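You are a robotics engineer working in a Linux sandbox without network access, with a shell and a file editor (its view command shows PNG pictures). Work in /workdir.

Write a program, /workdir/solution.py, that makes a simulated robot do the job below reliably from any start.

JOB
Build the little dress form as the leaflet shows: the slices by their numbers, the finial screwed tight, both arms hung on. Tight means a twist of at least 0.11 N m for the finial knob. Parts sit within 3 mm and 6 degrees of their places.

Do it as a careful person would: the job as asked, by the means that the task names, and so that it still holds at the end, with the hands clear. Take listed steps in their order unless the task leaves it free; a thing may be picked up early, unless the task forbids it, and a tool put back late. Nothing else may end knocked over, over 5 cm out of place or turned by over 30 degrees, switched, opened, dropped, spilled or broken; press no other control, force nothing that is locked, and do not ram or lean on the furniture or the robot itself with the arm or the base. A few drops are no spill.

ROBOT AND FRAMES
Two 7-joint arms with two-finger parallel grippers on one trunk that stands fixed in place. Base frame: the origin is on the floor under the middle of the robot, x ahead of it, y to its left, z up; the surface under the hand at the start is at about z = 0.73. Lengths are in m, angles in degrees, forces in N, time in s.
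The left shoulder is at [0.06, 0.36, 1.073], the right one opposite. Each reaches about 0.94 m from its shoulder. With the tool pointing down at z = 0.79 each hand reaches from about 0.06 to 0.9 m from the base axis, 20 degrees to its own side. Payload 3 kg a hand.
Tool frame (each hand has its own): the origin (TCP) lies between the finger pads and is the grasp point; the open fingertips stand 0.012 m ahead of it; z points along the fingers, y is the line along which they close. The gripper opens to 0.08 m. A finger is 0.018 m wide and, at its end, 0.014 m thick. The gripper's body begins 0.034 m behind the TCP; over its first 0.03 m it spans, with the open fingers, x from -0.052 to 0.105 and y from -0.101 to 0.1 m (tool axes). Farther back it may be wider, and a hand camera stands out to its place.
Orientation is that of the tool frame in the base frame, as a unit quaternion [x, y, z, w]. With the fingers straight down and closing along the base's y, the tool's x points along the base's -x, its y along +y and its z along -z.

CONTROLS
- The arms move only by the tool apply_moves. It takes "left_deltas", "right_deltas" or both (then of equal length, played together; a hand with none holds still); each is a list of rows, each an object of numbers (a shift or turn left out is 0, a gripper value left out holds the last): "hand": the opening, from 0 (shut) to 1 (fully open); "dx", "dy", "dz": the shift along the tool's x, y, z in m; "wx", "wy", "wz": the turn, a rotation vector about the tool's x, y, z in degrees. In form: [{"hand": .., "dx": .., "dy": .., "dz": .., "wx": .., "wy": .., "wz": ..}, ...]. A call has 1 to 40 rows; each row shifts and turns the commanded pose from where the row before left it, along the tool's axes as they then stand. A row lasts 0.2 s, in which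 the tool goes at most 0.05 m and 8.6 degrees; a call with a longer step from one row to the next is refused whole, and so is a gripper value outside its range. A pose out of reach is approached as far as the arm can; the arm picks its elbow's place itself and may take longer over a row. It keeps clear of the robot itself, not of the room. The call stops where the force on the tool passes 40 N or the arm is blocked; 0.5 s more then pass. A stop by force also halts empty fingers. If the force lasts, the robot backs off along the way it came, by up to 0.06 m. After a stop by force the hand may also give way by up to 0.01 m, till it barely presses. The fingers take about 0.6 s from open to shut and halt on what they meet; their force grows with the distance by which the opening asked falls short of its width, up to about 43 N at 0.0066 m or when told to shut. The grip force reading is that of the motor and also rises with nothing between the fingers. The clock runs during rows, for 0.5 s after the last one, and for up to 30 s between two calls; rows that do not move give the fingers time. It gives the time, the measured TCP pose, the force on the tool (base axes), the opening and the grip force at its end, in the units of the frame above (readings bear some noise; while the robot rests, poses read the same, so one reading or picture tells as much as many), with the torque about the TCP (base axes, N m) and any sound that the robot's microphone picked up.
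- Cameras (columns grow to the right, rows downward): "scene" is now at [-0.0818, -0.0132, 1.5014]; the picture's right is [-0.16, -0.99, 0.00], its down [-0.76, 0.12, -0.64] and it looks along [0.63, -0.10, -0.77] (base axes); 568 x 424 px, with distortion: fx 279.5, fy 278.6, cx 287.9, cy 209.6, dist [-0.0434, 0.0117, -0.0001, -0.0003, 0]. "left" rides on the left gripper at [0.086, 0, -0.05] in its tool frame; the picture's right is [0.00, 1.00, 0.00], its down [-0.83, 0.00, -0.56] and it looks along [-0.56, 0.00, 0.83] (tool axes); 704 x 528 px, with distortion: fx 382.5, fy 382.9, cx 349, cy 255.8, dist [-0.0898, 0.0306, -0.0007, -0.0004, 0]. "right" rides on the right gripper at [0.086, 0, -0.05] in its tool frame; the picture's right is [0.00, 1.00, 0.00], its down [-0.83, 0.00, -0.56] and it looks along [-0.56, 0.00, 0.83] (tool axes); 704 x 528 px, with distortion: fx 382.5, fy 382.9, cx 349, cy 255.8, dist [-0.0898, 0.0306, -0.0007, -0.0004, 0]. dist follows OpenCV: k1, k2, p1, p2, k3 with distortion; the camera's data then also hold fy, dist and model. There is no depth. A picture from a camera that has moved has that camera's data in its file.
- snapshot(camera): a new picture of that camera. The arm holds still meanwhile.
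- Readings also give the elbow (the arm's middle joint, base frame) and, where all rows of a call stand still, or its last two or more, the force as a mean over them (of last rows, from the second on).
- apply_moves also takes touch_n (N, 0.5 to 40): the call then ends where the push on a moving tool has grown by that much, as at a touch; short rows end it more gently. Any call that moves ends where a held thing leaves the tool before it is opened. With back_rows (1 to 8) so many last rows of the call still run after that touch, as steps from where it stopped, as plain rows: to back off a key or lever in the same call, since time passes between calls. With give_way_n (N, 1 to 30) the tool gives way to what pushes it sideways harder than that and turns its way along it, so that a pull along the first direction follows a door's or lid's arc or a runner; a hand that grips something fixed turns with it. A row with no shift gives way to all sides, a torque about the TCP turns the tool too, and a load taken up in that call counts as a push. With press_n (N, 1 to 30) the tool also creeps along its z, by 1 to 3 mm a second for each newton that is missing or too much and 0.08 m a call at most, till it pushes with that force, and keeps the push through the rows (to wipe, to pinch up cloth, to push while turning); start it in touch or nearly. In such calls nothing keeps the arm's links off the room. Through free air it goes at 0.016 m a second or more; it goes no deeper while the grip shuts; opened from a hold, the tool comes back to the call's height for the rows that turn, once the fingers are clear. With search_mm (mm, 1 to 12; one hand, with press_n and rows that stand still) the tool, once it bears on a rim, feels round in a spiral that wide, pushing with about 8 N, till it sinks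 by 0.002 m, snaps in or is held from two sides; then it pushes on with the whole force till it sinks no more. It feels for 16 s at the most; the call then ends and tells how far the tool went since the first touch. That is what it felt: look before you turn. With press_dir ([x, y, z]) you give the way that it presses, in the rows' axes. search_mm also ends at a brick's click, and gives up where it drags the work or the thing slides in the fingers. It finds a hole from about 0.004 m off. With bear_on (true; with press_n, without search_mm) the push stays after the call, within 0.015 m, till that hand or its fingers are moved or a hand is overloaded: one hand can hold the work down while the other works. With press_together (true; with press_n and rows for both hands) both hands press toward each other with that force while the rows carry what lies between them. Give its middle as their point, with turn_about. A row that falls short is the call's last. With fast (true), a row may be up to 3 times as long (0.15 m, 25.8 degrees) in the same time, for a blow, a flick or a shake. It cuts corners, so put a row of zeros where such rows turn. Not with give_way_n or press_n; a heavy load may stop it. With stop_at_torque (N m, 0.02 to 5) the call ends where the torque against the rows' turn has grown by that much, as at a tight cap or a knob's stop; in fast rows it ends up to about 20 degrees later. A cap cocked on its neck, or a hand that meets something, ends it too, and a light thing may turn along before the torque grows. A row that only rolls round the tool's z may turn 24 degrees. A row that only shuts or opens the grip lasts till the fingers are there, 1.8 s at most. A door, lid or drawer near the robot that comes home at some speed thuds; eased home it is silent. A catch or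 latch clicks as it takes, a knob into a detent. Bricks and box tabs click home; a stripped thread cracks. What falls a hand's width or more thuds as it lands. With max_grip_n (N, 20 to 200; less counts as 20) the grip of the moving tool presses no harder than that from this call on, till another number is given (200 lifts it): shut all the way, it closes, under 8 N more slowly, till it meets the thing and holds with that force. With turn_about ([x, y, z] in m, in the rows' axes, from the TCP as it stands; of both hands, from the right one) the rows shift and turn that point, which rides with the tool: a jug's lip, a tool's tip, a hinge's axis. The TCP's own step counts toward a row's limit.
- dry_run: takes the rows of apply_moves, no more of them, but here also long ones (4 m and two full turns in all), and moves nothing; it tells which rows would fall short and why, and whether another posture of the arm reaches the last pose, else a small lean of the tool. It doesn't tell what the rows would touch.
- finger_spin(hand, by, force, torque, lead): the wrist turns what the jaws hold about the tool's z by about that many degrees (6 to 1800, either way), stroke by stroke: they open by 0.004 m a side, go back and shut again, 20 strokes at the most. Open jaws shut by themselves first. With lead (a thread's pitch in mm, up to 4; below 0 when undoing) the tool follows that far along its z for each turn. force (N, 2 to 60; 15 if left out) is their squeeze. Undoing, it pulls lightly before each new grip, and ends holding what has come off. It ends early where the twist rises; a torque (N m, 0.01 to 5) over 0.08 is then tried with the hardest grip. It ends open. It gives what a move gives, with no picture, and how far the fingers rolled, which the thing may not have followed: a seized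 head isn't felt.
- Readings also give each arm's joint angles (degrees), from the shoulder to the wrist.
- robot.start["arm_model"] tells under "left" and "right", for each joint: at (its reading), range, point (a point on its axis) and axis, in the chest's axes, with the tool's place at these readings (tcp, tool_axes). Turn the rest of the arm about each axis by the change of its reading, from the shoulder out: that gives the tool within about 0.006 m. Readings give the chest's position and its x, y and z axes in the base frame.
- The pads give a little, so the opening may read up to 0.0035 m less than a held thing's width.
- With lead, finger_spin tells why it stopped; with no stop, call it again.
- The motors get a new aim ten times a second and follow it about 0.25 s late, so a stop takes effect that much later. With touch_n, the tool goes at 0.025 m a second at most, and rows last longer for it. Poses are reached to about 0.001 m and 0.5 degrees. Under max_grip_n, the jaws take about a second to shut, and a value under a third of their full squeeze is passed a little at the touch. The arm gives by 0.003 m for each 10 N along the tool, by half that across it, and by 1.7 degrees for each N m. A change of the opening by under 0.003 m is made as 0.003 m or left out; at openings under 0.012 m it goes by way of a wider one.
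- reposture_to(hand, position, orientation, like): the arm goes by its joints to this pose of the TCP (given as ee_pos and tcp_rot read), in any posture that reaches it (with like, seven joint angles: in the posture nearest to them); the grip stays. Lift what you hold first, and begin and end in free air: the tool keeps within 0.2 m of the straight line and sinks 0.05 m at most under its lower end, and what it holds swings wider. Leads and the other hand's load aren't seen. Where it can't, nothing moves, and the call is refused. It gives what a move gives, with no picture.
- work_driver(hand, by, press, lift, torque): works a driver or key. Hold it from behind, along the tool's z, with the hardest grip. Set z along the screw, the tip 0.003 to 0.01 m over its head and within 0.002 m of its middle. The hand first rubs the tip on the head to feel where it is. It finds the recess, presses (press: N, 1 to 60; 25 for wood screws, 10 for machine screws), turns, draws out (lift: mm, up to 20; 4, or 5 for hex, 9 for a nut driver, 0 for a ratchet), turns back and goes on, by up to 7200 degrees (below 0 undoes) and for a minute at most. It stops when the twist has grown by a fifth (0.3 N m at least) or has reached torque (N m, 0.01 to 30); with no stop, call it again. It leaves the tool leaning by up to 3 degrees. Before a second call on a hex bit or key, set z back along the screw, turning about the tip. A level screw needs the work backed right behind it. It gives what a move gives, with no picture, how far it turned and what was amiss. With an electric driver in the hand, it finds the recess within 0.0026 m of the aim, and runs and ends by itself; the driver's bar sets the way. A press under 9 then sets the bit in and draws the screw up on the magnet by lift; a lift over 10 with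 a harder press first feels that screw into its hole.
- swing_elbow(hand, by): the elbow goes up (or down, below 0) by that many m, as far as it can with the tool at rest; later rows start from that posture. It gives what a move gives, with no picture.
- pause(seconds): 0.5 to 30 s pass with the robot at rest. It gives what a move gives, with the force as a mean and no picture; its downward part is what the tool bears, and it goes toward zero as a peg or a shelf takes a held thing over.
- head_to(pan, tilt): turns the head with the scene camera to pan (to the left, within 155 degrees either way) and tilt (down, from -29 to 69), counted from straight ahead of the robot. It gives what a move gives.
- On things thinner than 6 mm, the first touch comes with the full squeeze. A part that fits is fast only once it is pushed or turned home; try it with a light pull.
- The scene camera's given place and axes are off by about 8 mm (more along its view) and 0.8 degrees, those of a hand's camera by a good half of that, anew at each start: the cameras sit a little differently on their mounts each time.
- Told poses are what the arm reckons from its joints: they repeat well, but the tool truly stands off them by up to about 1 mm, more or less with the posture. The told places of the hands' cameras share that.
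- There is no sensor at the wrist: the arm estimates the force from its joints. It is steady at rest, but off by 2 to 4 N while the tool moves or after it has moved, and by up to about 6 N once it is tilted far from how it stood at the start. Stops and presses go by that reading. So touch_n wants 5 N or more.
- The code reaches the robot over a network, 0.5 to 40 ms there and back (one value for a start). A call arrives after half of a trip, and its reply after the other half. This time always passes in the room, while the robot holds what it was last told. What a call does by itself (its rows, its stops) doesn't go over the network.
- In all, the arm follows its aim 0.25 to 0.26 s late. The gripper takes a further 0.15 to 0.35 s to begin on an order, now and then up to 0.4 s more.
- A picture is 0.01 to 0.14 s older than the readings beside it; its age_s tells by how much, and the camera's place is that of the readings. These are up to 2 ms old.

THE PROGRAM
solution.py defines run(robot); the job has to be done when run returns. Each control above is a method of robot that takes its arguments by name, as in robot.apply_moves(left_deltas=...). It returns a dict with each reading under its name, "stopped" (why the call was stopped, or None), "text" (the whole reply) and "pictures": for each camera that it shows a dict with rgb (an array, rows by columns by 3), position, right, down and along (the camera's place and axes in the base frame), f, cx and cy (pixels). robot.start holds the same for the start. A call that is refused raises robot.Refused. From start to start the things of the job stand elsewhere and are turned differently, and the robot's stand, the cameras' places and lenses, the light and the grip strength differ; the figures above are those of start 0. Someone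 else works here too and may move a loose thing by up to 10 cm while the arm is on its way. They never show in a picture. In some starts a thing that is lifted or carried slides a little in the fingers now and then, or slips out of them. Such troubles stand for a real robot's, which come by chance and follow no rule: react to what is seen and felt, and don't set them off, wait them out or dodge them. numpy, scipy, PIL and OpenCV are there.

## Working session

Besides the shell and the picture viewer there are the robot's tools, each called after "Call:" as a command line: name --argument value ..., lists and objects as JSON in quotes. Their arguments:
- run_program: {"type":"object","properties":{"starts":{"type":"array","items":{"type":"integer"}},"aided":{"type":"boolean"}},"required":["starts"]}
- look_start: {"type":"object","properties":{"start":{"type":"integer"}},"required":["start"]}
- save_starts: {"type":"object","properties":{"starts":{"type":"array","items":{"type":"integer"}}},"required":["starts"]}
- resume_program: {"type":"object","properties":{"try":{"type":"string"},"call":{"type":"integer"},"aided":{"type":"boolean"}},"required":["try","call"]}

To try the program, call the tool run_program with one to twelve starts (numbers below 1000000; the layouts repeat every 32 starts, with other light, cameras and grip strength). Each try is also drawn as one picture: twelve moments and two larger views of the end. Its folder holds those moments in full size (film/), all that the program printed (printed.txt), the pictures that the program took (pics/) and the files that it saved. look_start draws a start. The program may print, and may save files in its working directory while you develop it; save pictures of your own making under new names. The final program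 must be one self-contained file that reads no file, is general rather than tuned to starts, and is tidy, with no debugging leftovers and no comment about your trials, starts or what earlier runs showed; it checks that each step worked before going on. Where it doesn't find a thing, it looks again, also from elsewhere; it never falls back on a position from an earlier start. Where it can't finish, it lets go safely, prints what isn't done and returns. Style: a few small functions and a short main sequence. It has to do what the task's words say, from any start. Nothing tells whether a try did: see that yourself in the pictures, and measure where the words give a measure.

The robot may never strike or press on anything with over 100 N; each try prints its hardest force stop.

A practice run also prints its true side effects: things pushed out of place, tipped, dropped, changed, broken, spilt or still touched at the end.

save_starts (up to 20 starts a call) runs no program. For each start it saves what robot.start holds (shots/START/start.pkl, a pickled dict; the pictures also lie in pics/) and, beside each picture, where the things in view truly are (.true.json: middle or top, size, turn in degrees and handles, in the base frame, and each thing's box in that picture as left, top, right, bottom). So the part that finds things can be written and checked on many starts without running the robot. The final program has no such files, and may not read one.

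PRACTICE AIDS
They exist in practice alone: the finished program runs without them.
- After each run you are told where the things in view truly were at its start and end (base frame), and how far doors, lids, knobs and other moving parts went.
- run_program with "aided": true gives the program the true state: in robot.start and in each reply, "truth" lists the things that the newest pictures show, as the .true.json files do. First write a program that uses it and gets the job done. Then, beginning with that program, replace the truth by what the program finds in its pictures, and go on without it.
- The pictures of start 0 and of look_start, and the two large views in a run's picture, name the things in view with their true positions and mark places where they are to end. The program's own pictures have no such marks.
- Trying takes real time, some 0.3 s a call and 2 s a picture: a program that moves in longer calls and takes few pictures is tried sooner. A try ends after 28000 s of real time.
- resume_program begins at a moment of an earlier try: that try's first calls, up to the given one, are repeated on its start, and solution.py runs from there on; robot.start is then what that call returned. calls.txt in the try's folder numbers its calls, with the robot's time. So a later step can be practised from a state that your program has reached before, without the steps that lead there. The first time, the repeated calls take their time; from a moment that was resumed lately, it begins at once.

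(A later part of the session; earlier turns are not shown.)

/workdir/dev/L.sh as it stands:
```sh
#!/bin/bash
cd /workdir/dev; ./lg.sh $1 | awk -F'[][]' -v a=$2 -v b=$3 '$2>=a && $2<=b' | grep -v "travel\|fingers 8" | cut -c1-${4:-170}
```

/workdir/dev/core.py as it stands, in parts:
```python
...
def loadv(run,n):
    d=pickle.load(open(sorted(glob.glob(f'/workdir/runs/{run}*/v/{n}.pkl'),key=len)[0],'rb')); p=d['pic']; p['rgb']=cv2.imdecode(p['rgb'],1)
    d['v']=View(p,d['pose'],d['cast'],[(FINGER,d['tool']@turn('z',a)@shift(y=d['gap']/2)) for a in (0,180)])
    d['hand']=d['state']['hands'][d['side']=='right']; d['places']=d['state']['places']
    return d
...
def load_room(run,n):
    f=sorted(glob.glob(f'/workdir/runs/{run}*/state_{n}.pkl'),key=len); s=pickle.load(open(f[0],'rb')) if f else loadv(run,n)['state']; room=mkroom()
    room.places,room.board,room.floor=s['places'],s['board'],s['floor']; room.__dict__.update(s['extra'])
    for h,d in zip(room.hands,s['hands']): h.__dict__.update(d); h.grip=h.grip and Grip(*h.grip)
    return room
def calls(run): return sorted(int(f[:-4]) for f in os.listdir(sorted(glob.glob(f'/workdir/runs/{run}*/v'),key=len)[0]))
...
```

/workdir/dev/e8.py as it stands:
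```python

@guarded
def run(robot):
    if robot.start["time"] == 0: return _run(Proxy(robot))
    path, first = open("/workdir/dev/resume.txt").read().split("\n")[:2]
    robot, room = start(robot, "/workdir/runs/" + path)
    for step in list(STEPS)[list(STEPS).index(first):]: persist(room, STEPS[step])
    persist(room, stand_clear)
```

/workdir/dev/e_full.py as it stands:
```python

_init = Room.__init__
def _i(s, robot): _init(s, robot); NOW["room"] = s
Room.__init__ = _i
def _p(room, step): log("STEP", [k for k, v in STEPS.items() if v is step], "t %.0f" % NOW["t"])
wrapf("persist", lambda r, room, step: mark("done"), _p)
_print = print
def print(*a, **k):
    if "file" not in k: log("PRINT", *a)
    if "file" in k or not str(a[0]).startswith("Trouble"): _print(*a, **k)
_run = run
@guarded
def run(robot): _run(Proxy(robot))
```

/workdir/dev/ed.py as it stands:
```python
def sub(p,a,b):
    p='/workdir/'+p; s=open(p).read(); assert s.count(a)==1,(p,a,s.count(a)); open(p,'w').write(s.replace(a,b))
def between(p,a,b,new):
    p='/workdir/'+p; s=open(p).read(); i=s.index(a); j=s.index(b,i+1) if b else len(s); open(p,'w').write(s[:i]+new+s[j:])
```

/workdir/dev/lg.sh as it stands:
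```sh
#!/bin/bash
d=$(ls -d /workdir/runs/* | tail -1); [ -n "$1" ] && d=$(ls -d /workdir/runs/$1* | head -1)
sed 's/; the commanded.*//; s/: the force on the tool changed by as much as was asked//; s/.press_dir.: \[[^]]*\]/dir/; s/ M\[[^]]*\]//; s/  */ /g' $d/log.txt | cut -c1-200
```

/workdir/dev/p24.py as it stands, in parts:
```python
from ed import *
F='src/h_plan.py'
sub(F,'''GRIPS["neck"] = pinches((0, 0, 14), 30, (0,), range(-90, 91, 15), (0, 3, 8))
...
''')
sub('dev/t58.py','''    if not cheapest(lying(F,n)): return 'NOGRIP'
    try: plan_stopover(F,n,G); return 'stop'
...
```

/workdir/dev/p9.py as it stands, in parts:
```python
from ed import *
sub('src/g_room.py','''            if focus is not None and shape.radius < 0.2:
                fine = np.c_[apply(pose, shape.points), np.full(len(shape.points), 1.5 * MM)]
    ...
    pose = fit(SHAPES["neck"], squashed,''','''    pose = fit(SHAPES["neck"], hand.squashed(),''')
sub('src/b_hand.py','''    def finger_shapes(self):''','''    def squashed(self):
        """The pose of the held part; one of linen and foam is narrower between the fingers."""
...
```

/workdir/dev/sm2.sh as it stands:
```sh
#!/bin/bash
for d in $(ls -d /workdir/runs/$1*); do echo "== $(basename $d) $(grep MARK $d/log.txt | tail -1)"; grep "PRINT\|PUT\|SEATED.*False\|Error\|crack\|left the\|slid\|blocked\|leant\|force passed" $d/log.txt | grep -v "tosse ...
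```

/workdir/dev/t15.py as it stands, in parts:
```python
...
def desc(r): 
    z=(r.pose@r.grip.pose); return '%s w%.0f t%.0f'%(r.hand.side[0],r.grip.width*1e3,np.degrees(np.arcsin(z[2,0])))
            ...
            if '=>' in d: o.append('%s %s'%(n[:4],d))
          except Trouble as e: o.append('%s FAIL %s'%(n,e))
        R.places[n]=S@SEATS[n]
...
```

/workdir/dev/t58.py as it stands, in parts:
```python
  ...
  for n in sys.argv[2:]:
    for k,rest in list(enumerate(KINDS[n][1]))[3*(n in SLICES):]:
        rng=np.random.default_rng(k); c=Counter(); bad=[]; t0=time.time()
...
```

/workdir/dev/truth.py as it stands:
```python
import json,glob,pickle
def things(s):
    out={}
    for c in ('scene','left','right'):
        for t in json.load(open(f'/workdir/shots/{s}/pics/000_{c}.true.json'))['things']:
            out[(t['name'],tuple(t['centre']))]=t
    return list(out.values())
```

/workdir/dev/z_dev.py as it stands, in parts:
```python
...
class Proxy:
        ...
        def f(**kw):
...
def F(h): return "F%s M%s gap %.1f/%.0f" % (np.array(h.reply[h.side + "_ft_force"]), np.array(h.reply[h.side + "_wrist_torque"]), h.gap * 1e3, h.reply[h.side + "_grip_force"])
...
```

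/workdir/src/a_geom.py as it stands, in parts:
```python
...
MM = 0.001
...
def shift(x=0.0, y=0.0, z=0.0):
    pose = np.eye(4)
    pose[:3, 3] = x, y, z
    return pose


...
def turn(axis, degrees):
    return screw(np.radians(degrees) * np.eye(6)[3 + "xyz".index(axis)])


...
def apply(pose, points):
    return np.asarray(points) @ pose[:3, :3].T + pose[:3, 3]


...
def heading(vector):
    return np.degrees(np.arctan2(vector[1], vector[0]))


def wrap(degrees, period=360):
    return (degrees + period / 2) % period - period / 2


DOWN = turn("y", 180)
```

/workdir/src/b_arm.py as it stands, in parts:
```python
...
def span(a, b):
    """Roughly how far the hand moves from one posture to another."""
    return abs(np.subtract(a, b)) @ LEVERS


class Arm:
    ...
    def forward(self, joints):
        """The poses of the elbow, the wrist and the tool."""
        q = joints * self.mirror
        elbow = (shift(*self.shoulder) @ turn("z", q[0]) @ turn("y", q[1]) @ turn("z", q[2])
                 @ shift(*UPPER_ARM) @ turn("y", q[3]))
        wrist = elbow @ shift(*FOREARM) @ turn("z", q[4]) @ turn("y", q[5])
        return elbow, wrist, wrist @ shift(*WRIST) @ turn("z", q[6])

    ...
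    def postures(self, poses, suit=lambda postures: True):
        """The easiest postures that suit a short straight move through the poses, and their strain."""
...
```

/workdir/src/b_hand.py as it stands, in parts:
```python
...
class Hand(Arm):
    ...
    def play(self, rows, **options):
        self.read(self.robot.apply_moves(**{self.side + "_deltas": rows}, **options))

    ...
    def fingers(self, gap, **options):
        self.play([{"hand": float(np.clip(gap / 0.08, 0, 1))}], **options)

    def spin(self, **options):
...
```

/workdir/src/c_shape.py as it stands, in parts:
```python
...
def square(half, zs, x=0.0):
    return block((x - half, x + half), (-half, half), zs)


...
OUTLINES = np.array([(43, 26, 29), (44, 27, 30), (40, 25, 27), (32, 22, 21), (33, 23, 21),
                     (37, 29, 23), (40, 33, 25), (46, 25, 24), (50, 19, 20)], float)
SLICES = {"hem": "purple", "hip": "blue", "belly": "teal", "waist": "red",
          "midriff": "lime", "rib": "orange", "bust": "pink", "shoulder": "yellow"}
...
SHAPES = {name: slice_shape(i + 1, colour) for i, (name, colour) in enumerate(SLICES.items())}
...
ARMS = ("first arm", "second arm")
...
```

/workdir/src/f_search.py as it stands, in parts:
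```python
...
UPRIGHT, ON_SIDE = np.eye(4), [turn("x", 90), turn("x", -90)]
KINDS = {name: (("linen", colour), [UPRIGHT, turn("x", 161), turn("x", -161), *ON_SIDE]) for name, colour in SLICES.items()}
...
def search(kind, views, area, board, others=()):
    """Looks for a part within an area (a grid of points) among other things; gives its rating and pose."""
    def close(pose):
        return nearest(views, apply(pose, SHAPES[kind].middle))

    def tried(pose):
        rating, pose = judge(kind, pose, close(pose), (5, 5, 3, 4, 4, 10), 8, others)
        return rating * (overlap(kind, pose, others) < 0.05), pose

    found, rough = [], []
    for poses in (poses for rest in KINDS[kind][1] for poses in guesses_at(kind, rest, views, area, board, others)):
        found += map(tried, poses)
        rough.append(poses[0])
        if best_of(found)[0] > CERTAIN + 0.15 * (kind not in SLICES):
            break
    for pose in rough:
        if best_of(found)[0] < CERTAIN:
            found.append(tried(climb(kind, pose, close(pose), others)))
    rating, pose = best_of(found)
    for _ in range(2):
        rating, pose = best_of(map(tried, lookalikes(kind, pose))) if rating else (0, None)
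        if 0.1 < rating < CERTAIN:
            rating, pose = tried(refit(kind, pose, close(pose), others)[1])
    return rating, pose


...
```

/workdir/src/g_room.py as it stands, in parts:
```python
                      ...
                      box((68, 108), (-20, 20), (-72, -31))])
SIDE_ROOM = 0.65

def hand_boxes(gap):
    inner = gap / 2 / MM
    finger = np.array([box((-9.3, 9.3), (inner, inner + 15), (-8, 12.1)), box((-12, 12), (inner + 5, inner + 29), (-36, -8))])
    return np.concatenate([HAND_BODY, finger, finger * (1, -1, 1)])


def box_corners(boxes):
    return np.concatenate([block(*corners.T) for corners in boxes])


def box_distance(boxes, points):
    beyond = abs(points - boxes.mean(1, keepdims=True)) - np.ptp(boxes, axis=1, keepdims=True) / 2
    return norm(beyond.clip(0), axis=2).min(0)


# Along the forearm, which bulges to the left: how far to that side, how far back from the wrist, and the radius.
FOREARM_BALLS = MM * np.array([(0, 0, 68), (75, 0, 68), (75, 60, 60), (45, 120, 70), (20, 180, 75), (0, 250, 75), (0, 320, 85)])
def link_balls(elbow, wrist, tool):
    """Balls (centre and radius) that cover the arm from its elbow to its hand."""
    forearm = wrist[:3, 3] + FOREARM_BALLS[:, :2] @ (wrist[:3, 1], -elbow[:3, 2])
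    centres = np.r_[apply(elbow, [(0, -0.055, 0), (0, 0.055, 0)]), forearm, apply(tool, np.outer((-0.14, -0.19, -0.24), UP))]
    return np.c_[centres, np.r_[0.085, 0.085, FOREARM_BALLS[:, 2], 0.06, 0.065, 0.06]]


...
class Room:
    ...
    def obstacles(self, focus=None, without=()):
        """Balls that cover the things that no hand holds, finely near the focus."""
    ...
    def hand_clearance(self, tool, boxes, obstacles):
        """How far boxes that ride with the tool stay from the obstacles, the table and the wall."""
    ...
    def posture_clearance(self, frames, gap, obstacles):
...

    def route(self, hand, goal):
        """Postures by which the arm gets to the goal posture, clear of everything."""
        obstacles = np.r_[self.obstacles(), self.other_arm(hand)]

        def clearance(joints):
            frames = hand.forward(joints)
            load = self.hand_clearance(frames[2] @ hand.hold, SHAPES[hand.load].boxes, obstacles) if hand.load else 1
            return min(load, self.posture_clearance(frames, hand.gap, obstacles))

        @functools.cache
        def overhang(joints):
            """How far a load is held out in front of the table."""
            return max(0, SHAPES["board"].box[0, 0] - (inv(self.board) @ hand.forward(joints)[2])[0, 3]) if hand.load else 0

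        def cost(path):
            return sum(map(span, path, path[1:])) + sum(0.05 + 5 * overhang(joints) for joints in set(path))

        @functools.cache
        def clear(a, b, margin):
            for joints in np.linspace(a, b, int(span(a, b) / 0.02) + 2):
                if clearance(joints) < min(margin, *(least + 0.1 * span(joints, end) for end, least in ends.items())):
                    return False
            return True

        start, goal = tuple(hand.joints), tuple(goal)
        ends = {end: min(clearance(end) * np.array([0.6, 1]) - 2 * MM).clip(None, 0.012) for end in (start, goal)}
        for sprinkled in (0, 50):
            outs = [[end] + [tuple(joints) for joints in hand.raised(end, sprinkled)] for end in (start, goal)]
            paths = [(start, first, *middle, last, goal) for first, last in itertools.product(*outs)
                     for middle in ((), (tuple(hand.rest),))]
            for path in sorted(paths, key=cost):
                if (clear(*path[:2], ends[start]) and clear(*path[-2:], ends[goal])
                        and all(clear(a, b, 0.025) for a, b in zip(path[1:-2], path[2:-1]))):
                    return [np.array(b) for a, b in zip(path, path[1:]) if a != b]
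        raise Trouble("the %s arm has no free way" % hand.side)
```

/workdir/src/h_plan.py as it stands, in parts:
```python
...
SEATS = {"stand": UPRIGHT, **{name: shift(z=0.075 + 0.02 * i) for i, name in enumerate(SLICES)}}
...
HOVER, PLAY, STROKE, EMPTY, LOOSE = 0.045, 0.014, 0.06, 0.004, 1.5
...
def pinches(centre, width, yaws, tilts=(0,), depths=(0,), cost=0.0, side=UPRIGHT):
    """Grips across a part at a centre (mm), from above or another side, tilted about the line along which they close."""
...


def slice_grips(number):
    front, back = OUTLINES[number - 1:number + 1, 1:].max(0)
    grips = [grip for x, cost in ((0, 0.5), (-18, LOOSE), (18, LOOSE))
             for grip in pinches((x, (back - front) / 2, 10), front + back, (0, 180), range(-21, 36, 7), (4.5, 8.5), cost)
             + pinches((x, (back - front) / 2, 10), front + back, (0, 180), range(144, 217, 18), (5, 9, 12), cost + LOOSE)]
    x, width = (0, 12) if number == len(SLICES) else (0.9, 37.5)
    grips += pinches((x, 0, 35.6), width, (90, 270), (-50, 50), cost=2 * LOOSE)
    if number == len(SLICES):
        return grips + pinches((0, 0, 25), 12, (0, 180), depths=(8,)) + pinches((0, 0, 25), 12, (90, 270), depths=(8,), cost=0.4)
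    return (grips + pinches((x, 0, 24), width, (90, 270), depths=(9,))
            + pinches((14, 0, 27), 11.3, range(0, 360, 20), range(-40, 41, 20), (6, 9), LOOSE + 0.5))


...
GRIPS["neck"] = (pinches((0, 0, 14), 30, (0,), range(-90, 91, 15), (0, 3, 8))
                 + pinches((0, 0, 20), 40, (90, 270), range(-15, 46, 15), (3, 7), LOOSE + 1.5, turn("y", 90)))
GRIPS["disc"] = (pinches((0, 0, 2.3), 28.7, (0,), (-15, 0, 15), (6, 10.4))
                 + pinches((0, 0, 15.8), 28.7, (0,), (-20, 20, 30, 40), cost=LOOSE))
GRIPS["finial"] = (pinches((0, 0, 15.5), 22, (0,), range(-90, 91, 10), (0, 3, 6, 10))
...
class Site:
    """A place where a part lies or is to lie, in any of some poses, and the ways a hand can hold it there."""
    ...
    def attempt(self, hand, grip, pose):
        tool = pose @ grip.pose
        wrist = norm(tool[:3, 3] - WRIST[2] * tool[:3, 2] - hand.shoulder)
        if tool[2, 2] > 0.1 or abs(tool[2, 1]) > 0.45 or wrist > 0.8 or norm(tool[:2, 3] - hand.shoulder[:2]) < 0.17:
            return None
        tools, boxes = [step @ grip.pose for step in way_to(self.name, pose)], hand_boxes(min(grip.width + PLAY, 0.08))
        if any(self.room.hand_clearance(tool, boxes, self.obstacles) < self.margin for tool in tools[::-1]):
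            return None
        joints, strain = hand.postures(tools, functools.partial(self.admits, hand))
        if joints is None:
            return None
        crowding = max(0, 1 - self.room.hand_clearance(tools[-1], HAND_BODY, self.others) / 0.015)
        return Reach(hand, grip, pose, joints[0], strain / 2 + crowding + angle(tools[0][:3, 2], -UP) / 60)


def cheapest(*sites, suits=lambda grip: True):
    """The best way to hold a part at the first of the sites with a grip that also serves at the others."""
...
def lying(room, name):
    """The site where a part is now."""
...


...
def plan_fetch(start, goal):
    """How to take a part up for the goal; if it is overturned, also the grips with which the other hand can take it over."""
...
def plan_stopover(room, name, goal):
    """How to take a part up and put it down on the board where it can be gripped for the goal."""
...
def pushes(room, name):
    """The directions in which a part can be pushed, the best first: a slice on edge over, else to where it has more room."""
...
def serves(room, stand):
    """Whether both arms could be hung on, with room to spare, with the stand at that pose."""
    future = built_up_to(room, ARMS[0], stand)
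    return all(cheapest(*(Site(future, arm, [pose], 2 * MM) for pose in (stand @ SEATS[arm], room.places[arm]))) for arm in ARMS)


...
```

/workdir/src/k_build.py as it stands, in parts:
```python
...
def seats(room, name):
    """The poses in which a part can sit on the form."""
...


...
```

```bash
cd /workdir/dev; env | grep -i "thread\|OMP"; time python3 -m cProfile -s tottime t15.py 5 | head -24 | cut -c1-150
```

```text
5 235s STAND [-64. -58.  25.] l w55 t-0 | seco r w22 t50 => l w22 t43
         20311412 function calls (20279576 primitive calls) in 237.301 seconds

   Ordered by: internal time

   ncalls  tottime  percall  cumtime  percall filename:lineno(function)
   798855   72.161    0.000   72.161    0.000 {method 'reduce' of 'numpy.ufunc' objects}
    52027   48.608    0.001  133.602    0.003 all:849(box_distance)
    13667   18.598    0.001   30.191    0.002 all:128(solutions)
    52027   17.868    0.000  179.840    0.003 all:912(hand_clearance)
   363605   14.545    0.000   82.577    0.000 _linalg.py:2623(norm)
    73679    7.347    0.000    7.347    0.000 _methods.py:98(_clip)
   140936    6.078    0.000    6.137    0.000 all:69(apply)
   341305    4.522    0.000    4.522    0.000 {built-in method builtins.abs}
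    10910    3.675    0.000    3.675    0.000 {built-in method scipy.spatial._distance_pybind.cdist_euclidean}
    13668    2.388    0.000    2.388    0.000 all:91(wrap)
   115438    2.344    0.000    4.504    0.000 _linalg.py:557(inv)
  1145002    2.084    0.000    2.084    0.000 {built-in method numpy.array}
   441316    1.885    0.000    3.212    0.000 all:288(block)
    52214    1.704    0.000    2.308    0.000 _index_tricks_impl.py:344(__getitem__)
    52027    1.625    0.000    4.838    0.000 all:845(box_corners)
    84079    1.350    0.000    1.350    0.000 all:1049(<lambda>)
    82540    1.343    0.000  215.086    0.003 all:1056(attempt)
    68335    1.319    0.000    4.233    0.000 all:130(spun)
real	3m57.541s
user	3m57.672s
sys	0m0.591s
```

```bash
cd /workdir/dev; python3 - <<'E'
from ed import *
between('src/g_room.py','def box_distance','# Along the forearm','''def box_distance(boxes, points):
    (low, high), points = boxes.transpose(1, 2, 0)[..., None], np.ascontiguousarray(points.T)[:, None]
    return np.sqrt(np.square(np.minimum(np.maximum(points, low), high) - points).sum(0).min(0))


''')
sub('src/h_plan.py','''    return all(cheapest(*(Site(future, arm, [pose], 2 * MM) for pose in (stand @ SEATS[arm], room.places[arm]))) for arm in ARMS)''',
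'''    return all(cheapest(*(Site(future, arm, [pose], 2 * MM) for pose in (stand @ SEATS[arm], room.places[arm])), suits=exact)
               for arm in ARMS)''')
sub('src/h_plan.py','''    x, width = (0, 12) if''','''    grips += [grip for roll, x in itertools.product((-20, 20), (0, -18, 18))
              for grip in pinches((x, (back - front) / 2, 10), front + back + 3, (0, 180), range(144, 217, 18), (2, 6),
                                  LOOSE + 0.8 + abs(x) / 18, turn("x", roll))]
    x, width = (0, 12) if''')
E
(time python3 t15.py $(seq 0 15)) > o1.txt 2>&1 & (time python3 t15.py $(seq 16 31)) > o2.txt 2>&1; wait; cat o1.txt o2.txt | cut -c1-200
```

```text
0 18s 
1 31s 
2 21s STAND [-49. -13.   0.] l w55 t-0
3 24s STAND [-26.  22.  25.] l w55 t-0
4 22s STAND [-23.  -3.  -0.] r w55 t-0 | wais l w11 t20 => r w38 t-0
5 22s STAND [-44. -28.  50.] l w55 t-0
6 39s STAND [-11.  14.  50.] l w55 t-0 | fini l w27 t20 => r w22 t28
7 20s 
8 19s STAND [-111.   -8.    0.] r w55 t-0
9 20s STAND [-75. -30.  50.] r w55 t-30
10 19s STAND [-68. -18.  25.] l w55 t-0 | hem r w11 t-0 => l w38 t-0
11 22s bell r w11 t-20 => l w38 t-0
12 34s STAND [-42.   3. -50.] r w55 t-0
13 20s STAND [-0. -2. 25.] l w55 t-0 | bell r w52 t-0 => l w38 t-0
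14 22s fini l w29 t45 => l w22 t28
15 11s bell r w11 t-0 => l w38 t-0

real	6m6.344s
user	6m1.088s
sys	0m2.050s
16 21s 
17 19s STAND [  9. -43.  -0.] r w55 t-0 | bell r w11 t-0 => r w38 t-0
18 19s PRE neck r w30 t-0
19 15s 
20 29s fini l w27 t20 => r w22 t38
21 24s STAND [-54.   0.  25.] l w55 t-0
22 19s 
23 25s STAND [-28. -95. -25.] l w55 t-0
24 19s 
Traceback (most recent call last):
  File "/workdir/dev/t15.py", line 40, in <module>
    r=plan_stopover(R,n,G); d=desc(r[0])+' => '; carry(R,*r,n); r=cheapest(lying(R,n),G,suits=exact)
                                   ~^^^
TypeError: 'NoneType' object is not subscriptable

real	3m34.077s
user	3m30.260s
sys	0m1.055s
```

```bash
cd /workdir/dev; python3 - <<'E'
from ed import *
sub('dev/t15.py','''          except Trouble as e: o.append('%s FAIL %s'%(n,e))''','''          except (Trouble,TypeError) as e: o.append('%s FAIL %s %s'%(n,e,R.places[n][:3,3]))''')
sub('dev/t58.py','''    for k,rest in list(enumerate(KINDS[n][1]))[3*(n in SLICES):]:''','''    rests=KINDS[n][1]
    if n in SLICES:
        i=list(SLICES).index(n)+1; peg=(10,6) if n=='shoulder' else (7.9,4.45)
        rests=[UPRIGHT]+[turn('x',s*(180-np.degrees(np.arctan2(peg[0],r-peg[1])))) for s,r in ((1,OUTLINES[i,2]),(-1,OUTLINES[i,1]))]+ON_SIDE[:1]
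    for k,rest in list(enumerate(rests)):''')
E
rm -f scene_*.pkl; (time python3 t15.py $(seq 25 31)) > o1.txt 2>&1 & timeout 500 python3 t58.py 12 belly hem > o2.txt 2>&1; wait; cat o1.txt o2.txt | cut -c1-400
```

```text
25 18s STAND [ 42.  44. -25.] l w55 t-0 | wais l w11 t-4 => l w38 t-0 | finial FAIL 'NoneType' object is not subscriptable [0.81 0.15 0.74]
26 11s 
27 12s bell r w11 t-0 => l w38 t-0
28 13s STAND [-111.  -33.   25.] l w38 t-20
29 14s STAND [-29.  14.   0.] r w55 t-0
30 12s STAND [-59. -17. -25.] r w55 t-0
31 12s STAND [-40.  -4.   0.] r w55 t-0

real	1m35.636s
user	1m34.541s
sys	0m0.530s
belly [0. 0. 1.] {'direct': 9, 'stop': 3} 35s 
   
belly [ 0.   0.4 -0.9] {'hand': 10, 'stop': 1, 'PNOPUSH': 1} 22s 
   PNOPUSH s11 (46,-401) ds 382 x 0.46
belly [ 0.  -0.4 -0.9] {'hand': 11, 'stop': 1} 28s 
   
belly [0. 1. 0.] {'topple2': 8, 'stop': 4} 8s 
   
hem [0. 0. 1.] {'direct': 11, 'stop': 1} 1s 
   
hem [ 0.   0.3 -1. ] {'hand': 11, 'stop': 1} 32s 
   
hem [ 0.  -0.3 -0.9] {'hand': 11, 'stop': 1} 22s 
   
hem [0. 1. 0.] {'topple2': 9, 'topple1': 1, 'stop': 2} 6s 
   
```

```bash
cd /workdir/dev; cat > t62.py <<'E'
from t15 import *
def whypush(room,name,yaws):
    site, boxes = lying(room, name), hand_boxes(0)
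    points = apply(room.places[name], SHAPES[name].points)
    middle, low, high = points.mean(0), points[:, 2].min(), points[:, 2].max(); height=low+.002; print(apply(inv(room.board),middle)*1e3,low,high)
    for yaw in yaws:
      best=[]
      for tilt, facing in itertools.product((0, 20, 35, 50), range(0, 360, 45)):
        way, tool = turn("z", yaw)[:3, 0], turn("z", yaw + facing) @ DOWN @ turn("y", tilt)
        behind = middle + way * (np.min((points - middle) @ way) - 0.025)
        tool = shift(*behind[:2], height + 12.1 * MM * np.cos(np.radians(tilt)) + 9.3 * MM * np.sin(np.radians(tilt))) @ tool
        tools = [shift(z=HOVER) @ tool, tool, shift(*way * STROKE / 2) @ tool, shift(*way * (STROKE + 0.01)) @ tool]
        c=np.array([room.hand_clearance(tool, boxes, things) for tool, things in zip(tools, [site.obstacles] * 2 + [site.others] * 2)])*1e3
        ik=[h.postures(tools)[0] is not None for h in room.hands]
        if any(ik): best.append((c.min(),tilt,facing,c.round(),ik))
      print(yaw,sorted(best,key=lambda b:-b[0])[:3])
for run,N in (('041_start17','neck'),('041_start13','hip')):
    C=calls(run); R=load_room(run,C[-1]); L=lying(R,N); P=R.places[N]
    print(N,apply(inv(R.board),P[:3,3])*1e3,P[:3,2],'leaflet',apply(inv(R.board),R.places['leaflet'][:3,3])*1e3,pushes(R,N),bool(plan_fetch(L,Site(R,N,seats(R,N)))))
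    whypush(R,N,range(0,360,45))
    d=loadv(run,C[-1]); cv2.imwrite('m%s.png'%N,np.ascontiguousarray(d['v'].rgb[...,::-1]).clip(0,255).astype(np.uint8))
cv2.imwrite('m.png',np.hstack([cv2.imread('m%s.png'%N) for N in ('neck','hip')]))
E
python3 t62.py | cut -c1-260
```

```text
neck [178.65  82.48   6.55] [ 0.58  0.8  -0.13] leaflet [320.06  66.9   -9.1 ] [165, 180, 150, 195, 210, 135, 225, 120, 240, 255, 105, 270, 90, 285] False
[186.46  93.27   4.76] 0.7298764561025013 0.7608556882819396
0 [(np.float64(-7.173908429195963), 50, 180, array([-4., -7., -5., -5.]), [True, False]), (np.float64(-8.5), 20, 135, array([19., -7., -8., -8.]), [True, False]), (np.float64(-8.5), 20, 180, array([31., -7., -6., -8.]), [True, False])]
45 [(np.float64(-7.173908429195963), 50, 135, array([-0., -7., -5., -5.]), [True, False]), (np.float64(-7.173908429196074), 35, 135, array([21., -7.,  2., -6.]), [True, False]), (np.float64(-8.5), 20, 90, array([ 9., -7., -8., -8.]), [True, False])]
90 [(np.float64(1.0190359342350852), 35, 90, array([24.,  1.,  2.,  2.]), [True, False]), (np.float64(-4.836179356945358), 50, 90, array([24., -5., -5., -5.]), [True, False]), (np.float64(-8.5), 20, 45, array([ 2., -8., -8., -8.]), [True, False])]
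135 [(np.float64(-7.3574578015720355), 50, 45, array([12., -7., -5., -5.]), [True, False]), (np.float64(-8.5), 20, 0, array([-8., -8., -8., -7.]), [True, False]), (np.float64(-8.5), 20, 45, array([-8., -8., -8., -7.]), [True, False])]
180 [(np.float64(-7.173908429195963), 50, 0, array([ 1., -5., -5., -7.]), [True, False]), (np.float64(-8.5), 20, 0, array([-8., -8., -8., -7.]), [True, False]), (np.float64(-8.5), 20, 315, array([-8., -8., -8., -7.]), [True, False])]
225 [(np.float64(-7.805748556238439), 50, 315, array([ 7., -8., -5., -5.]), [True, False]), (np.float64(-8.5), 20, 270, array([-8., -8., -8., -8.]), [True, False]), (np.float64(-8.5), 20, 315, array([-8., -8., -8., -6.]), [True, False])]
270 [(np.float64(1.8260915708039338), 35, 270, array([30.,  2.,  2.,  2.]), [True, False]), (np.float64(-4.836179356945358), 50, 270, array([30., -5., -5., -5.]), [True, False]), (np.float64(-8.5), 20, 180, array([-8., -8., -8., -8.]), [True, False])]
315 [(np.float64(-7.173908429195963), 50, 225, array([ 5., -7., -5., -5.]), [True, False]), (np.float64(-7.173908429196074), 35, 225, array([24., -7.,  2., -5.]), [True, False]), (np.float64(-8.5), 20, 180, array([21., -7., -8., -8.]), [True, False])]
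hip [ 88.63 306.09  30.27] [ 0.09 -0.49 -0.87] leaflet [319.3  -63.25  -9.  ] [180, 165, 45, 30] True
[ 89.12 302.02  20.94] 0.7385644605504986 0.7826448363420541
0 [(np.float64(0.05108216722013795), 0, 90, array([18.,  0.,  1.,  1.]), [True, False]), (np.float64(0.05108216722013795), 20, 90, array([21.,  0.,  1.,  0.]), [True, False]), (np.float64(0.0), 0, 270, array([18.,  0.,  1.,  1.]), [True, False])]
45 [(np.float64(-0.7963318798139546), 0, 315, array([15.,  0., -1.,  0.]), [True, False]), (np.float64(-0.9330443888910492), 0, 135, array([15.,  0., -1.,  0.]), [True, False]), (np.float64(-1.1156346546259002), 0, 90, array([16.,  0., -1.,  0.]), [True, False
90 [(np.float64(-1.718752201836368), 20, 270, array([17., -2., -2.,  1.]), [True, False]), (np.float64(-1.718752201836368), 35, 270, array([18., -2., -2.,  0.]), [True, False]), (np.float64(-2.2093841162189145), 0, 270, array([17., -2., -2.,  1.]), [True, Fals
135 [(np.float64(-3.6319921756152698), 0, 0, array([17., -4., -2.,  1.]), [True, False]), (np.float64(-3.6319921756152698), 0, 45, array([17., -4., -2.,  0.]), [True, False]), (np.float64(-3.6319921756152698), 0, 90, array([17., -4., -2.,  0.]), [True, False])
180 [(np.float64(0.16423471127005249), 0, 90, array([15.,  0.,  1.,  1.]), [True, False]), (np.float64(0.0), 0, 270, array([15.,  0.,  1.,  1.]), [True, False]), (np.float64(0.0), 20, 270, array([16.,  0.,  0.,  1.]), [True, False])]
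225 [(np.float64(1.494976591546071), 0, 225, array([28.,  1.,  1.,  1.]), [True, False]), (np.float64(0.8288613025315859), 0, 45, array([28.,  1.,  1.,  1.]), [True, False]), (np.float64(-0.8311990721503558), 0, 90, array([24.,  1.,  1., -1.]), [True, False])]
270 [(np.float64(-1.5), 0, 45, array([23., -1.,  1., -2.]), [True, False]), (np.float64(-1.5), 0, 225, array([23., -0.,  1., -2.]), [True, False]), (np.float64(-1.5), 20, 45, array([28., -1.,  1., -2.]), [True, False])]
315 [(np.float64(-2.281371331400984), 0, 135, array([24., -2.,  1., -1.]), [True, False]), (np.float64(-2.6217252701360003), 0, 270, array([23., -3.,  1., -2.]), [True, False]), (np.float64(-2.6949278925338627), 0, 315, array([23., -3.,  1., -1.]), [True, Fals
```

View /workdir/dev/m.png

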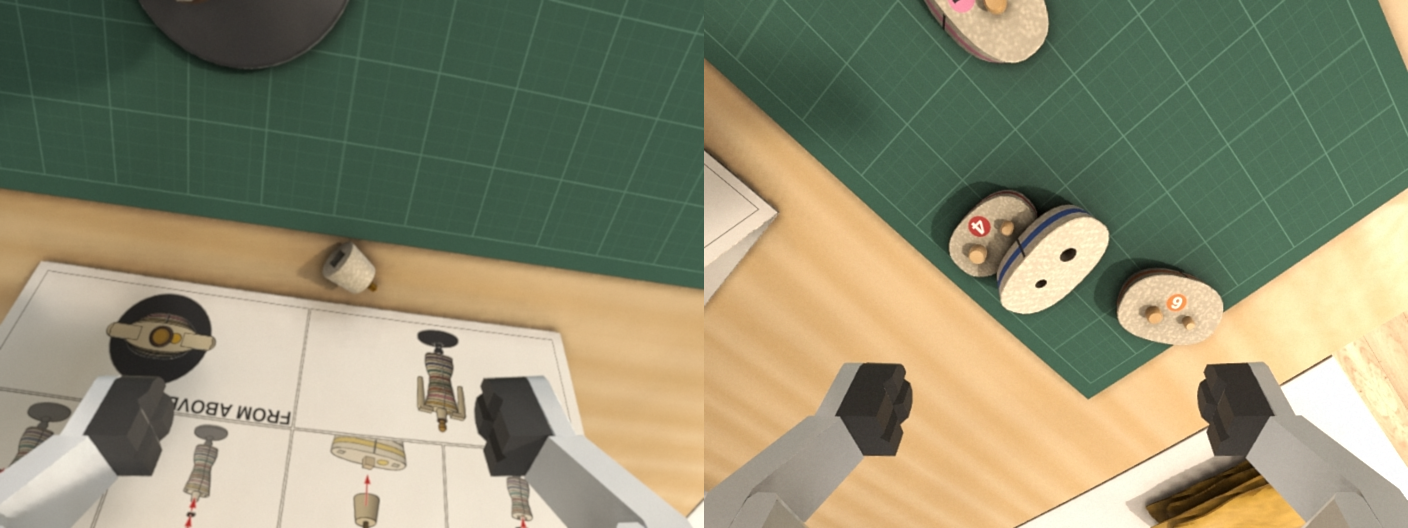

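```bash
cd /workdir/dev; python3 - <<'E'
from ed import *
sub('src/h_plan.py','''range(-15, 46, 15), (3, 7), LOOSE + 1.5, turn("y", 90)))''','''range(-15, 46, 15), (3, 7), LOOSE + 1.5, turn("y", 90))
                 + pinches((0, 0, 13.5), 38, [yaw for yaw in range(0, 360, 15) if abs(wrap(yaw, 90)) > 20],
                           range(-40, 41, 20), (3, 8), LOOSE + 3, turn("y", 90)))''')
between('src/g_room.py','''        @functools.cache
        def overhang''','''        @functools.cache
        def clear(''','''        @functools.cache
        def toll(a, b):
            """The length of a stage, and much more where a load would be carried out beyond the table's front."""
            tools = [inv(self.board) @ hand.forward(joints)[2] for joints in np.linspace(a, b, 5) if hand.load]
            return span(a, b) * (1 + sum(10 * max(0, FRONT - tool[0, 3]) for tool in tools)) + 0.05 * (a != b)

''')
sub('src/g_room.py','''sorted(paths, key=cost)''','''sorted(paths, key=lambda path: sum(map(toll, path, path[1:])))''')
sub('src/g_room.py','''SIDE_ROOM = 0.65''','''SIDE_ROOM, FRONT = 0.65, -0.12''')
E
grep -n "TABLE_FRONT" ../src/*.py | head -3; cat > t62.py <<'E'
from t15 import *
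for run,N in (('041_start17','neck'),):
    C=calls(run); R=load_room(run,C[-1]); t0=time.time(); r=plan_stopover(R,N,Site(R,N,seats(R,N))); print(r and desc(r[0]),time.time()-t0)
E
python3 t62.py; ./sm2.sh 041_start15 100 | cut -c1-900; grep -n "TOSS finial" ../runs/041_start15/log.txt
```

```text
../src/e_calib.py:5:BOARD_Z, TABLE_Z, TABLE_FRONT = 0.739, 0.730, -0.2
../src/f_search.py:71:        votes.append(cv2.GaussianBlur(total / count * (apply(inv(board), area)[..., 0] > TABLE_FRONT), (0, 0), size))
l w38 t-3 0.8322169780731201
== 041_start15 [1012] MARK done real 1472
[55] TOSS hem [ 72 -39 164 ] from stand 109;[121] TOSS hip [-31 144 166 ] from stand 102;[191] PUT [ 0 -0 0] right w11;[282] the midriff is not in the fingers;[447] TOSS neck [ 66 100 278 ] from stand 64;[527] TOSS disc [-70 21 318 ] from stand 97;[565] PUT [ 0 -0 0] left w29;[632] TOSS finial [-187 -48 272 ] from stand 233;[778] PUSH finial;[778] no grip is found for the finial;[835] PUSH finial;[835] no grip is found for the finial;[893] PUSH finial;[893] no grip is found for the finial;[950] PUSH finial;[950] no grip is found for the finial;[1008] PUSH finial;[1008] no grip is found for the finial;[1012] Not done: mounting the finial, tightening the finial, mounting the first arm, mounting the se;
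621:[632] PRINT TOSS finial [-187.93  -48.73  272.1 ] from stand 233
```

```bash
cd /workdir/dev; for r in 15 16; do grep -n -i "force passed\|stopped\|ASSUME FAIL" ../runs/041_start$r/log.txt | cut -c1-330 | head -6; done; ./lg.sh 041_start16 | awk -F'[][]' '$2>=1085 && $2<=1185' | grep "travel\|PRINT\|TAKE\|PUT\|HUNT\|search\|reposture" | cut -c1-160
```

```text
109:[96]    apply_moves stopped in row 10 (right hand): the force on the tool changed by as much as was asked; the commanded pose now lies on the row's line, as far along as the tool got
173:[163]    apply_moves stopped in row 11 (left hand): the force on the tool changed by as much as was asked; the commanded pose now lies on the row's line, as far along as the tool got
211:[197]    apply_moves stopped in row 3 (right hand): the force on the tool changed by as much as was asked; the commanded pose now lies on the row's line, as far along as the tool got
298:[279]    apply_moves stopped in row 1 (right hand): the force on the tool passed its limit at 40 N (the readings are from after the stop); the commanded pose is now the measured one
412:[388]    apply_moves stopped in row 11 (left hand): the force on the tool changed by as much as was asked; the commanded pose now lies on the row's line, as far along as the tool got
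415:[390]    apply_moves stopped in row 7 (left hand): the force on the tool changed by as much as was asked; the commanded pose now lies on the row's line, as far along as the tool got
213:[214]    apply_moves stopped in row 11 (left hand): the force on the tool changed by as much as was asked; the commanded pose now lies on the row's line, as far along as the tool got
403:[405]    reposture_to heard: thud | stopped (left hand): the held thing left the tool; the commanded pose is now the measured one
404:[405] ASSUME FAIL from [   0.    23.8    8.9  129.9   -7.9   26.2 -185.7] want [ 21.7  21.8   4.4 112.4  -4.   45.8 -42. ] got [ 14.   22.4   5.9 118.8  -5.   38.7 -94.4] stopped stopped (left hand): the held thing left the tool; the commanded pose is now the measured one [  1.65  67.07 -40.79   0.32   0.79 -47.29]
446:[459]    apply_moves stopped in row 11 (right hand): the force on the tool changed by as much as was asked; the commanded pose now lies on the row's line, as far along as the tool got
483:[491]    apply_moves stopped in row 11 (right hand): the force on the tool changed by as much as was asked; the commanded pose now lies on the row's line, as far along as the tool got
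633:[670]    apply_moves stopped in row 11 (right hand): the force on the tool changed by as much as was asked; the commanded pose now lies on the row's line, as far along as the tool got
[1090] travel l [ 30. 11. 12. 130. -7. -6. -177.] dq 6.3 t 1769
[1092] TAKE second arm right w22 tilt -21 cost 0.84
[1096] travel l [ -4. -42. 0. 130. 0. 92. -4.] dq 0.1 t 1779
[1098] travel r [ -27. 26. 3. 111. 23. 54. -130.] dq 0.6 t 1784
[1109] PRINT TOSS second arm [ 144.55 -370.33 295.19] from stand 413
[1111] PRINT Trouble: tossed
[1114] HUNT second arm
[1117] travel r [ -8. 17. -2. 110. 9. 60. 46.] dq 2.7 t 1814
[1120] travel r [-14. 17. 2. 110. -9. 60. -46.] dq 0.2 t 1818
[1122] search second arm 0.79 T [ 0.1 -0.4 0.7] yaw 1.7 tilt 71.2/72
[1123] HUNT second arm
[1125] travel r [ -7. 14. 2. 121. 9. 51. 46.] dq 1.9 t 1830
[1128] travel r [ -6. 14. -2. 121. -9. 51. -46.] dq 0.5 t 1834
[1133] travel r [ -4. -42. 0. 130. 0. 92. -4.] dq 0.1 t 1846
[1136] travel l [ 30. 11. 12. 130. -7. -6. -177.] dq 3.1 t 1853
[1138] TAKE second arm right w17 tilt 58 cost 4.59
[1142] travel l [ -4. -42. 0. 130. 0. 92. -4.] dq 0.1 t 1865
[1145] reposture_to stopped (right hand): the force on the tool passed its limit at 40 N (the readings are from after the stop)
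[1145] PRINT Trouble: the right arm did not get to its posture
[1151] travel r [ 25. -4. 5. 111. 8. 79. 49.] dq 5.9 t 1878
[1154] travel r [ 33. -4. -5. 111. -8. 79. -49.] dq 13.1 t 1882
[1156] HUNT second arm
[1158] travel r [ -7. 14. 2. 121. 9. 51. 46.] dq 1.6 t 1887
[1161] travel r [ -6. 14. -2. 121. -9. 51. -46.] dq 0.5 t 1891
[1166] travel r [ -4. -42. 0. 130. 0. 92. -4.] dq 0.3 t 1902
[1169] travel l [ 30. 11. 12. 130. -7. -6. -177.] dq 6.6 t 1910
[1171] TAKE second arm right w17 tilt 58 cost 4.59
[1175] travel l [ -4. -42. 0. 130. 0. 92. -4.] dq 0.1 t 1920
[1178] reposture_to stopped (right hand): the force on the tool passed its limit at 40 N (the readings are from after the stop)
[1178] PRINT Trouble: the right arm did not get to its posture
[1184] travel r [ 25. -4. 5. 111. 8. 79. 49.] dq 6.8 t 1934
```

```bash
cd /workdir/dev; grep -n "ASSUME FAIL" ../runs/041_start16/log.txt | tail -2 | cut -c1-330; ./L.sh 041_start15 262 300 210 | grep -v "judge.* 0\.[012]"; cat > t62.py <<'E'
from t15 import *
R=load_room('041_start16',1138 if 1138 in calls('041_start16') else max(c for c in calls('041_start16') if c<=1138)); h=R.hands[1]
print({k:(v[:3,3]).round(3) for k,v in R.places.items() if k in ('rack','second arm','stand','leaflet')},R.board[:3,3],heading(R.board[:3,0]))
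r=plan_fetch(lying(R,ARMS[1]),Site(R,ARMS[1],seats(R,ARMS[1]))); print(r and desc(r[0]))
E
python3 t62.py
```

```text
1147:[1145] ASSUME FAIL from [-32.3  23.8  19.   48.4  15.8 106.   39.9] want [-33.9  73.9  21.5  48.7  14.9 105.7  40.3] got [-32.6  73.5  19.1  47.3  17.  107.   39.5] stopped stopped (right hand): the force on the tool passed its limit at 40 N (the readings are from after the stop); the commanded pose is now the measured one 
1182:[1178] ASSUME FAIL from [-33.1  58.1  19.3  49.6  16.9 105.4  39.4] want [-34.   73.8  21.6  48.9  14.8 105.6  40.2] got [-33.7  73.7  21.3  47.7  14.9 106.5  40.2] stopped stopped (right hand): the force on the tool passed its limit at 40 N (the readings are from after the stop); the commanded pose is now the measured one 
[262] move r {'touch_n': 7} err [ 0.56 0.54 1.55 -0.1 0.17 -0.28] F[-0.7 0.3 4.7] gap 39.3/1
[263] move r {} err [ 0.76 0.54 -0.45 -0.1 0.33 -0.28] F[ 0.3 0.8 -0.1] gap 39.3/0
[263] HEIGHT [ 0.8 0.5 -0.5]
[264] fingers 52 {} F[ 0.9 0.4 -0.2] gap 51.3/0
[265] move r {} err [ 0.06 0.54 0.25 -0.02 -0.24 -0.28] F[-0.2 1.1 1.7] gap 51.3/0
[270] refit waist 0.64 s 1.000 [-0.91 0.47 -0.13 -0.66 -0.05 -0.24] T [-0.2 -0.7 -1.1] yaw 0.5 tilt 0.7/0
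[270] SEATED waist True
[270] MARK done real 428
[270] STEP ['mounting the midriff'] t 378
[270] TAKE midriff right w38 tilt -1 cost 0.13
[276] fingers 52 {} F[-0.6 -0.4 1.2] gap 52.0/0
[277] move r {} err [ 0.05 0.19 -0.09 0.01 0.22 -0.22] F[0.4 0.1 0.2] gap 52.0/0
[278] move r {'touch_n': 8} err [ 0.15 0.59 0.31 0.01 0.22 -0.18] F[-0.6 0. 0.3] gap 52.0/0
[279] apply_moves stopped in row 1 (right hand): the force on the tool passed its limit at 40 N (the readings are from after the stop)
[279] fingers 0 {'max_grip_n': 30} F[-1.2 -0.1 -0.4] gap 34.7/10
[280] move r {} err [-0.15 0.69 -0.09 0.23 0.14 -0.22] F[-0.3 0.9 -0.6] gap 38.5/0
[282] refit midriff 0.05 s 0.997 [ -0.05 2.95 -26.98 30.98 9.45 -21.53] T [-0.3 2.3 16.5] yaw -26.0 tilt 31.5/0
[282] hold [-0.35 -0.34 0.02 -0.07 -0.32 -0.18]
[282] PRINT Trouble: the midriff is not in the fingers
[284] fingers 0 {} F[-0.4 0.8 -0.2] gap 0.0/29
[285] HUNT midriff
[293] HUNT midriff
[300] TAKE midriff right w52 tilt -0 cost 0.63
{'leaflet': array([ 0.85, -0.03,  0.73]), 'rack': array([ 0.62, -0.47,  0.74]), 'second arm': array([ 0.64, -0.43,  0.75]), 'stand': array([ 0.54, -0.09,  0.74])} [ 0.52 -0.11  0.74] -0.04811790371155258
r w17 t58
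```

```bash
cd /workdir/dev; cat > t62.py <<'E'
from t15 import *
R=load_room('041_start16',max(c for c in calls('041_start16') if c<=1138)); h=R.hands[1]
q=np.array([-33.7,73.7,21.3,47.7,14.9,106.5,40.2]); F=h.forward(q); print([f[:3,3].round(3) for f in F],F[2][:3,:3].round(2))
print(apply(inv(R.board),link_balls(*F)[:,:3]).round(3),link_balls(*F)[:,3])
c=apply(inv(R.board)@F[2],box_corners(hand_boxes(.08))); print(c.min(0),c.max(0),R.posture_clearance(F,.08,R.obstacles()))
E
python3 t62.py; ls ../runs/041_start16/film | head -20; grep -n "SIDE_ROOM" ../src/*.py
```

```text
[array([ 0.35, -0.52,  1.09]), array([ 0.7 , -0.65,  0.97]), array([ 0.68, -0.5 ,  0.81])] [[-0.26  0.87 -0.42]
 [ 0.46  0.49  0.74]
 [ 0.85 -0.   -0.53]]
[[-0.19 -0.45  0.33]
 [-0.15 -0.36  0.37]
 [ 0.18 -0.54  0.23]
 [ 0.22 -0.48  0.28]
 [ 0.17 -0.47  0.3 ]
 [ 0.1  -0.48  0.32]
 [ 0.04 -0.48  0.33]
 [-0.03 -0.47  0.35]
 [-0.09 -0.46  0.39]
 [ 0.22 -0.49  0.14]
 [ 0.24 -0.53  0.17]
 [ 0.26 -0.56  0.19]] [0.09 0.09 0.07 0.07 0.06 0.07 0.07 0.07 0.09 0.06 0.07 0.06]
[ 0.08 -0.54  0.04] [ 0.31 -0.35  0.2 ] -0.0020577147486082153
00_0s.png
01_47s.png
02_126s.png
03_201s.png
04_318s.png
05_488s.png
06_746s.png
07_917s.png
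08_1131s.png
09_1434s.png
10_1797s.png
11_2101s.png
../src/g_room.py:13:SIDE_ROOM, FRONT = 0.65, -0.12
../src/g_room.py:95:        return min(height.min(), SIDE_ROOM - abs(corners[:, 1]).max(),
../src/g_room.py:100:        room = np.minimum(balls[:, 2] - self.floor, SIDE_ROOM + 0.02 - abs(apply(inv(self.board), balls[:, :3])[:, 1]))
```

View /workdir/runs/041_start16/film.png

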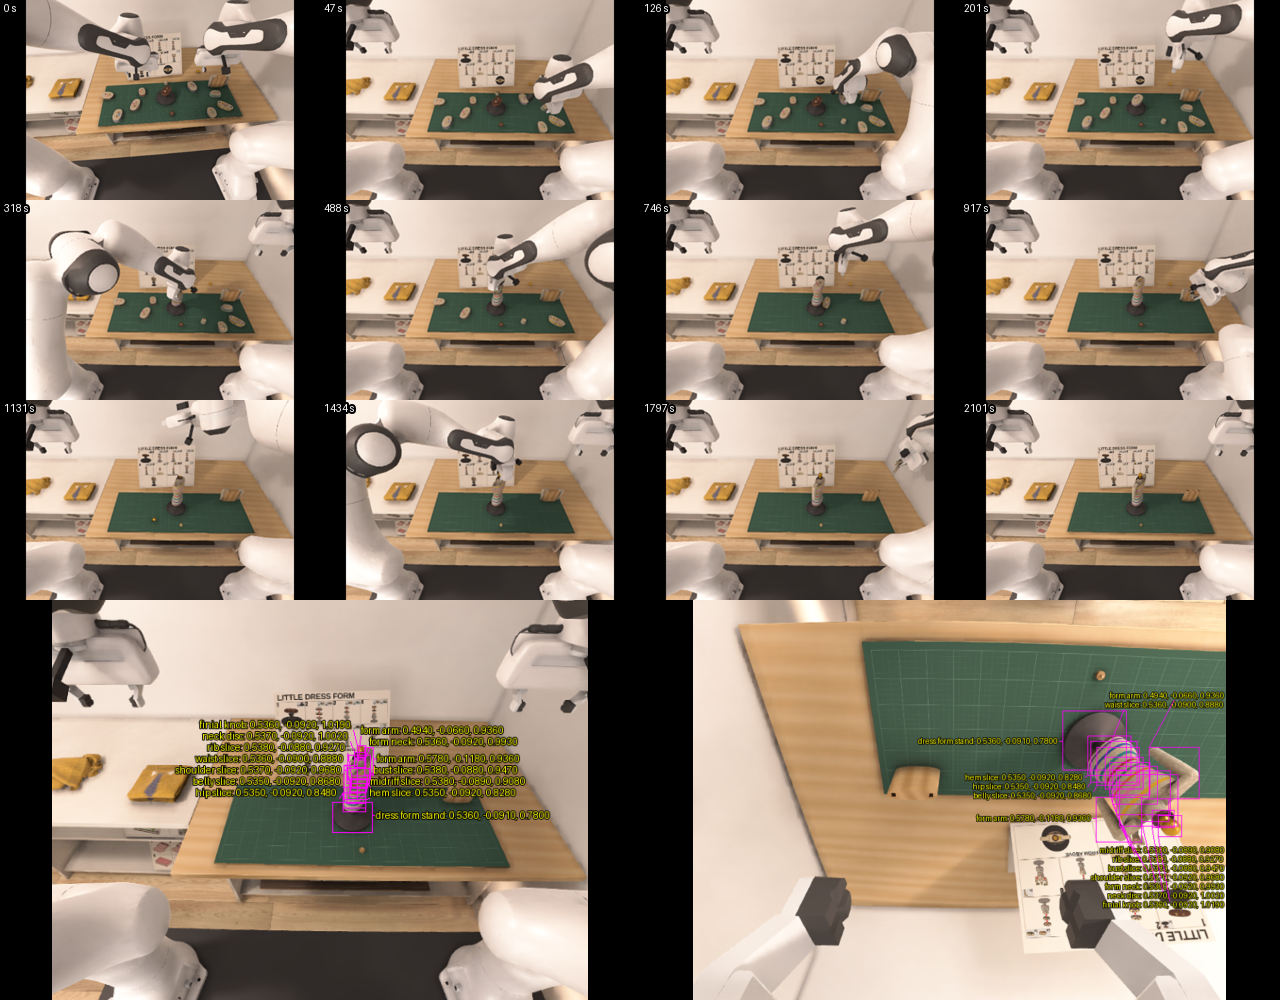

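```bash
cd /workdir/dev; python3 - <<'E'
from ed import *
sub('src/h_plan.py','''        if any(self.room.hand_clearance(tool, boxes, self.obstacles) < self.margin for tool in tools[::-1]):
            return None
''','''        stations = zip(tools[::-1] + tools[:1], [boxes] * 3 + [hand_boxes(0.08)])
        if any(self.room.hand_clearance(*station, self.obstacles) < self.margin for station in stations):
            return None
''')
sub('src/b_hand.py','''        self.play([{"hand": float(np.clip(gap / 0.08, 0, 1))}], **options)
''','''        for _ in range(2):
            self.play([{"hand": float(np.clip(gap / 0.08, 0, 1))}], **options)
            if not self.stopped:
                break
            self.aim = self.pose
''')
E
(time python3 t15.py $(seq 0 15)) > o1.txt 2>&1 & (time python3 t15.py $(seq 16 31)) > o2.txt 2>&1; wait; cat o1.txt o2.txt | cut -c1-200 | grep -v "^[0-9]* [0-9]*s $"; ./mk.sh z_dev.py e_full.py e8.py
```

```text
2 16s STAND [-49. -13.   0.] l w55 t-0
3 19s STAND [-26.  22.  25.] l w55 t-0
4 20s STAND [-23.  -3.  -0.] r w55 t-0 | wais l w11 t20 => r w38 t-0
5 21s STAND [-44. -28.  50.] l w55 t-0
6 32s STAND [-11.  14.  50.] l w55 t-0 | fini l w27 t20 => r w22 t28
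8 21s STAND [-111.   -8.    0.] r w55 t-0
9 18s STAND [-75. -30.  50.] r w55 t-30
10 19s STAND [-68. -18.  25.] l w55 t-0 | hem r w11 t-0 => l w38 t-0
11 23s bell r w11 t-20 => l w38 t-0
12 29s STAND [-42.   3. -50.] r w55 t-0
13 18s STAND [-0. -2. 25.] l w55 t-0 | bell r w52 t-0 => l w38 t-0
14 29s fini l w29 t45 => l w22 t28
15 16s bell r w11 t-0 => l w38 t-0

real	5m37.761s
user	5m33.720s
sys	0m1.599s
17 15s STAND [  9. -43.  -0.] r w55 t-0 | bell r w11 t-0 => r w38 t-0
18 15s PRE neck r w30 t-0
20 23s fini l w27 t20 => r w22 t38
21 21s STAND [-54.   0.  25.] l w55 t-0
23 18s STAND [-28. -95. -25.] l w55 t-0
25 24s STAND [ 42.  44. -25.] l w55 t-0 | wais l w11 t-4 => l w38 t-0 | finial FAIL 'NoneType' object is not subscriptable [0.81 0.15 0.74]
27 17s bell r w11 t-0 => l w38 t-0
28 14s STAND [-111.  -33.   25.] l w38 t-20
29 22s STAND [-29.  14.   0.] r w55 t-0
30 16s STAND [-59. -17. -25.] r w55 t-0
31 16s STAND [-40.  -4.   0.] r w55 t-0

real	4m39.287s
user	4m36.449s
sys	0m1.001s
```

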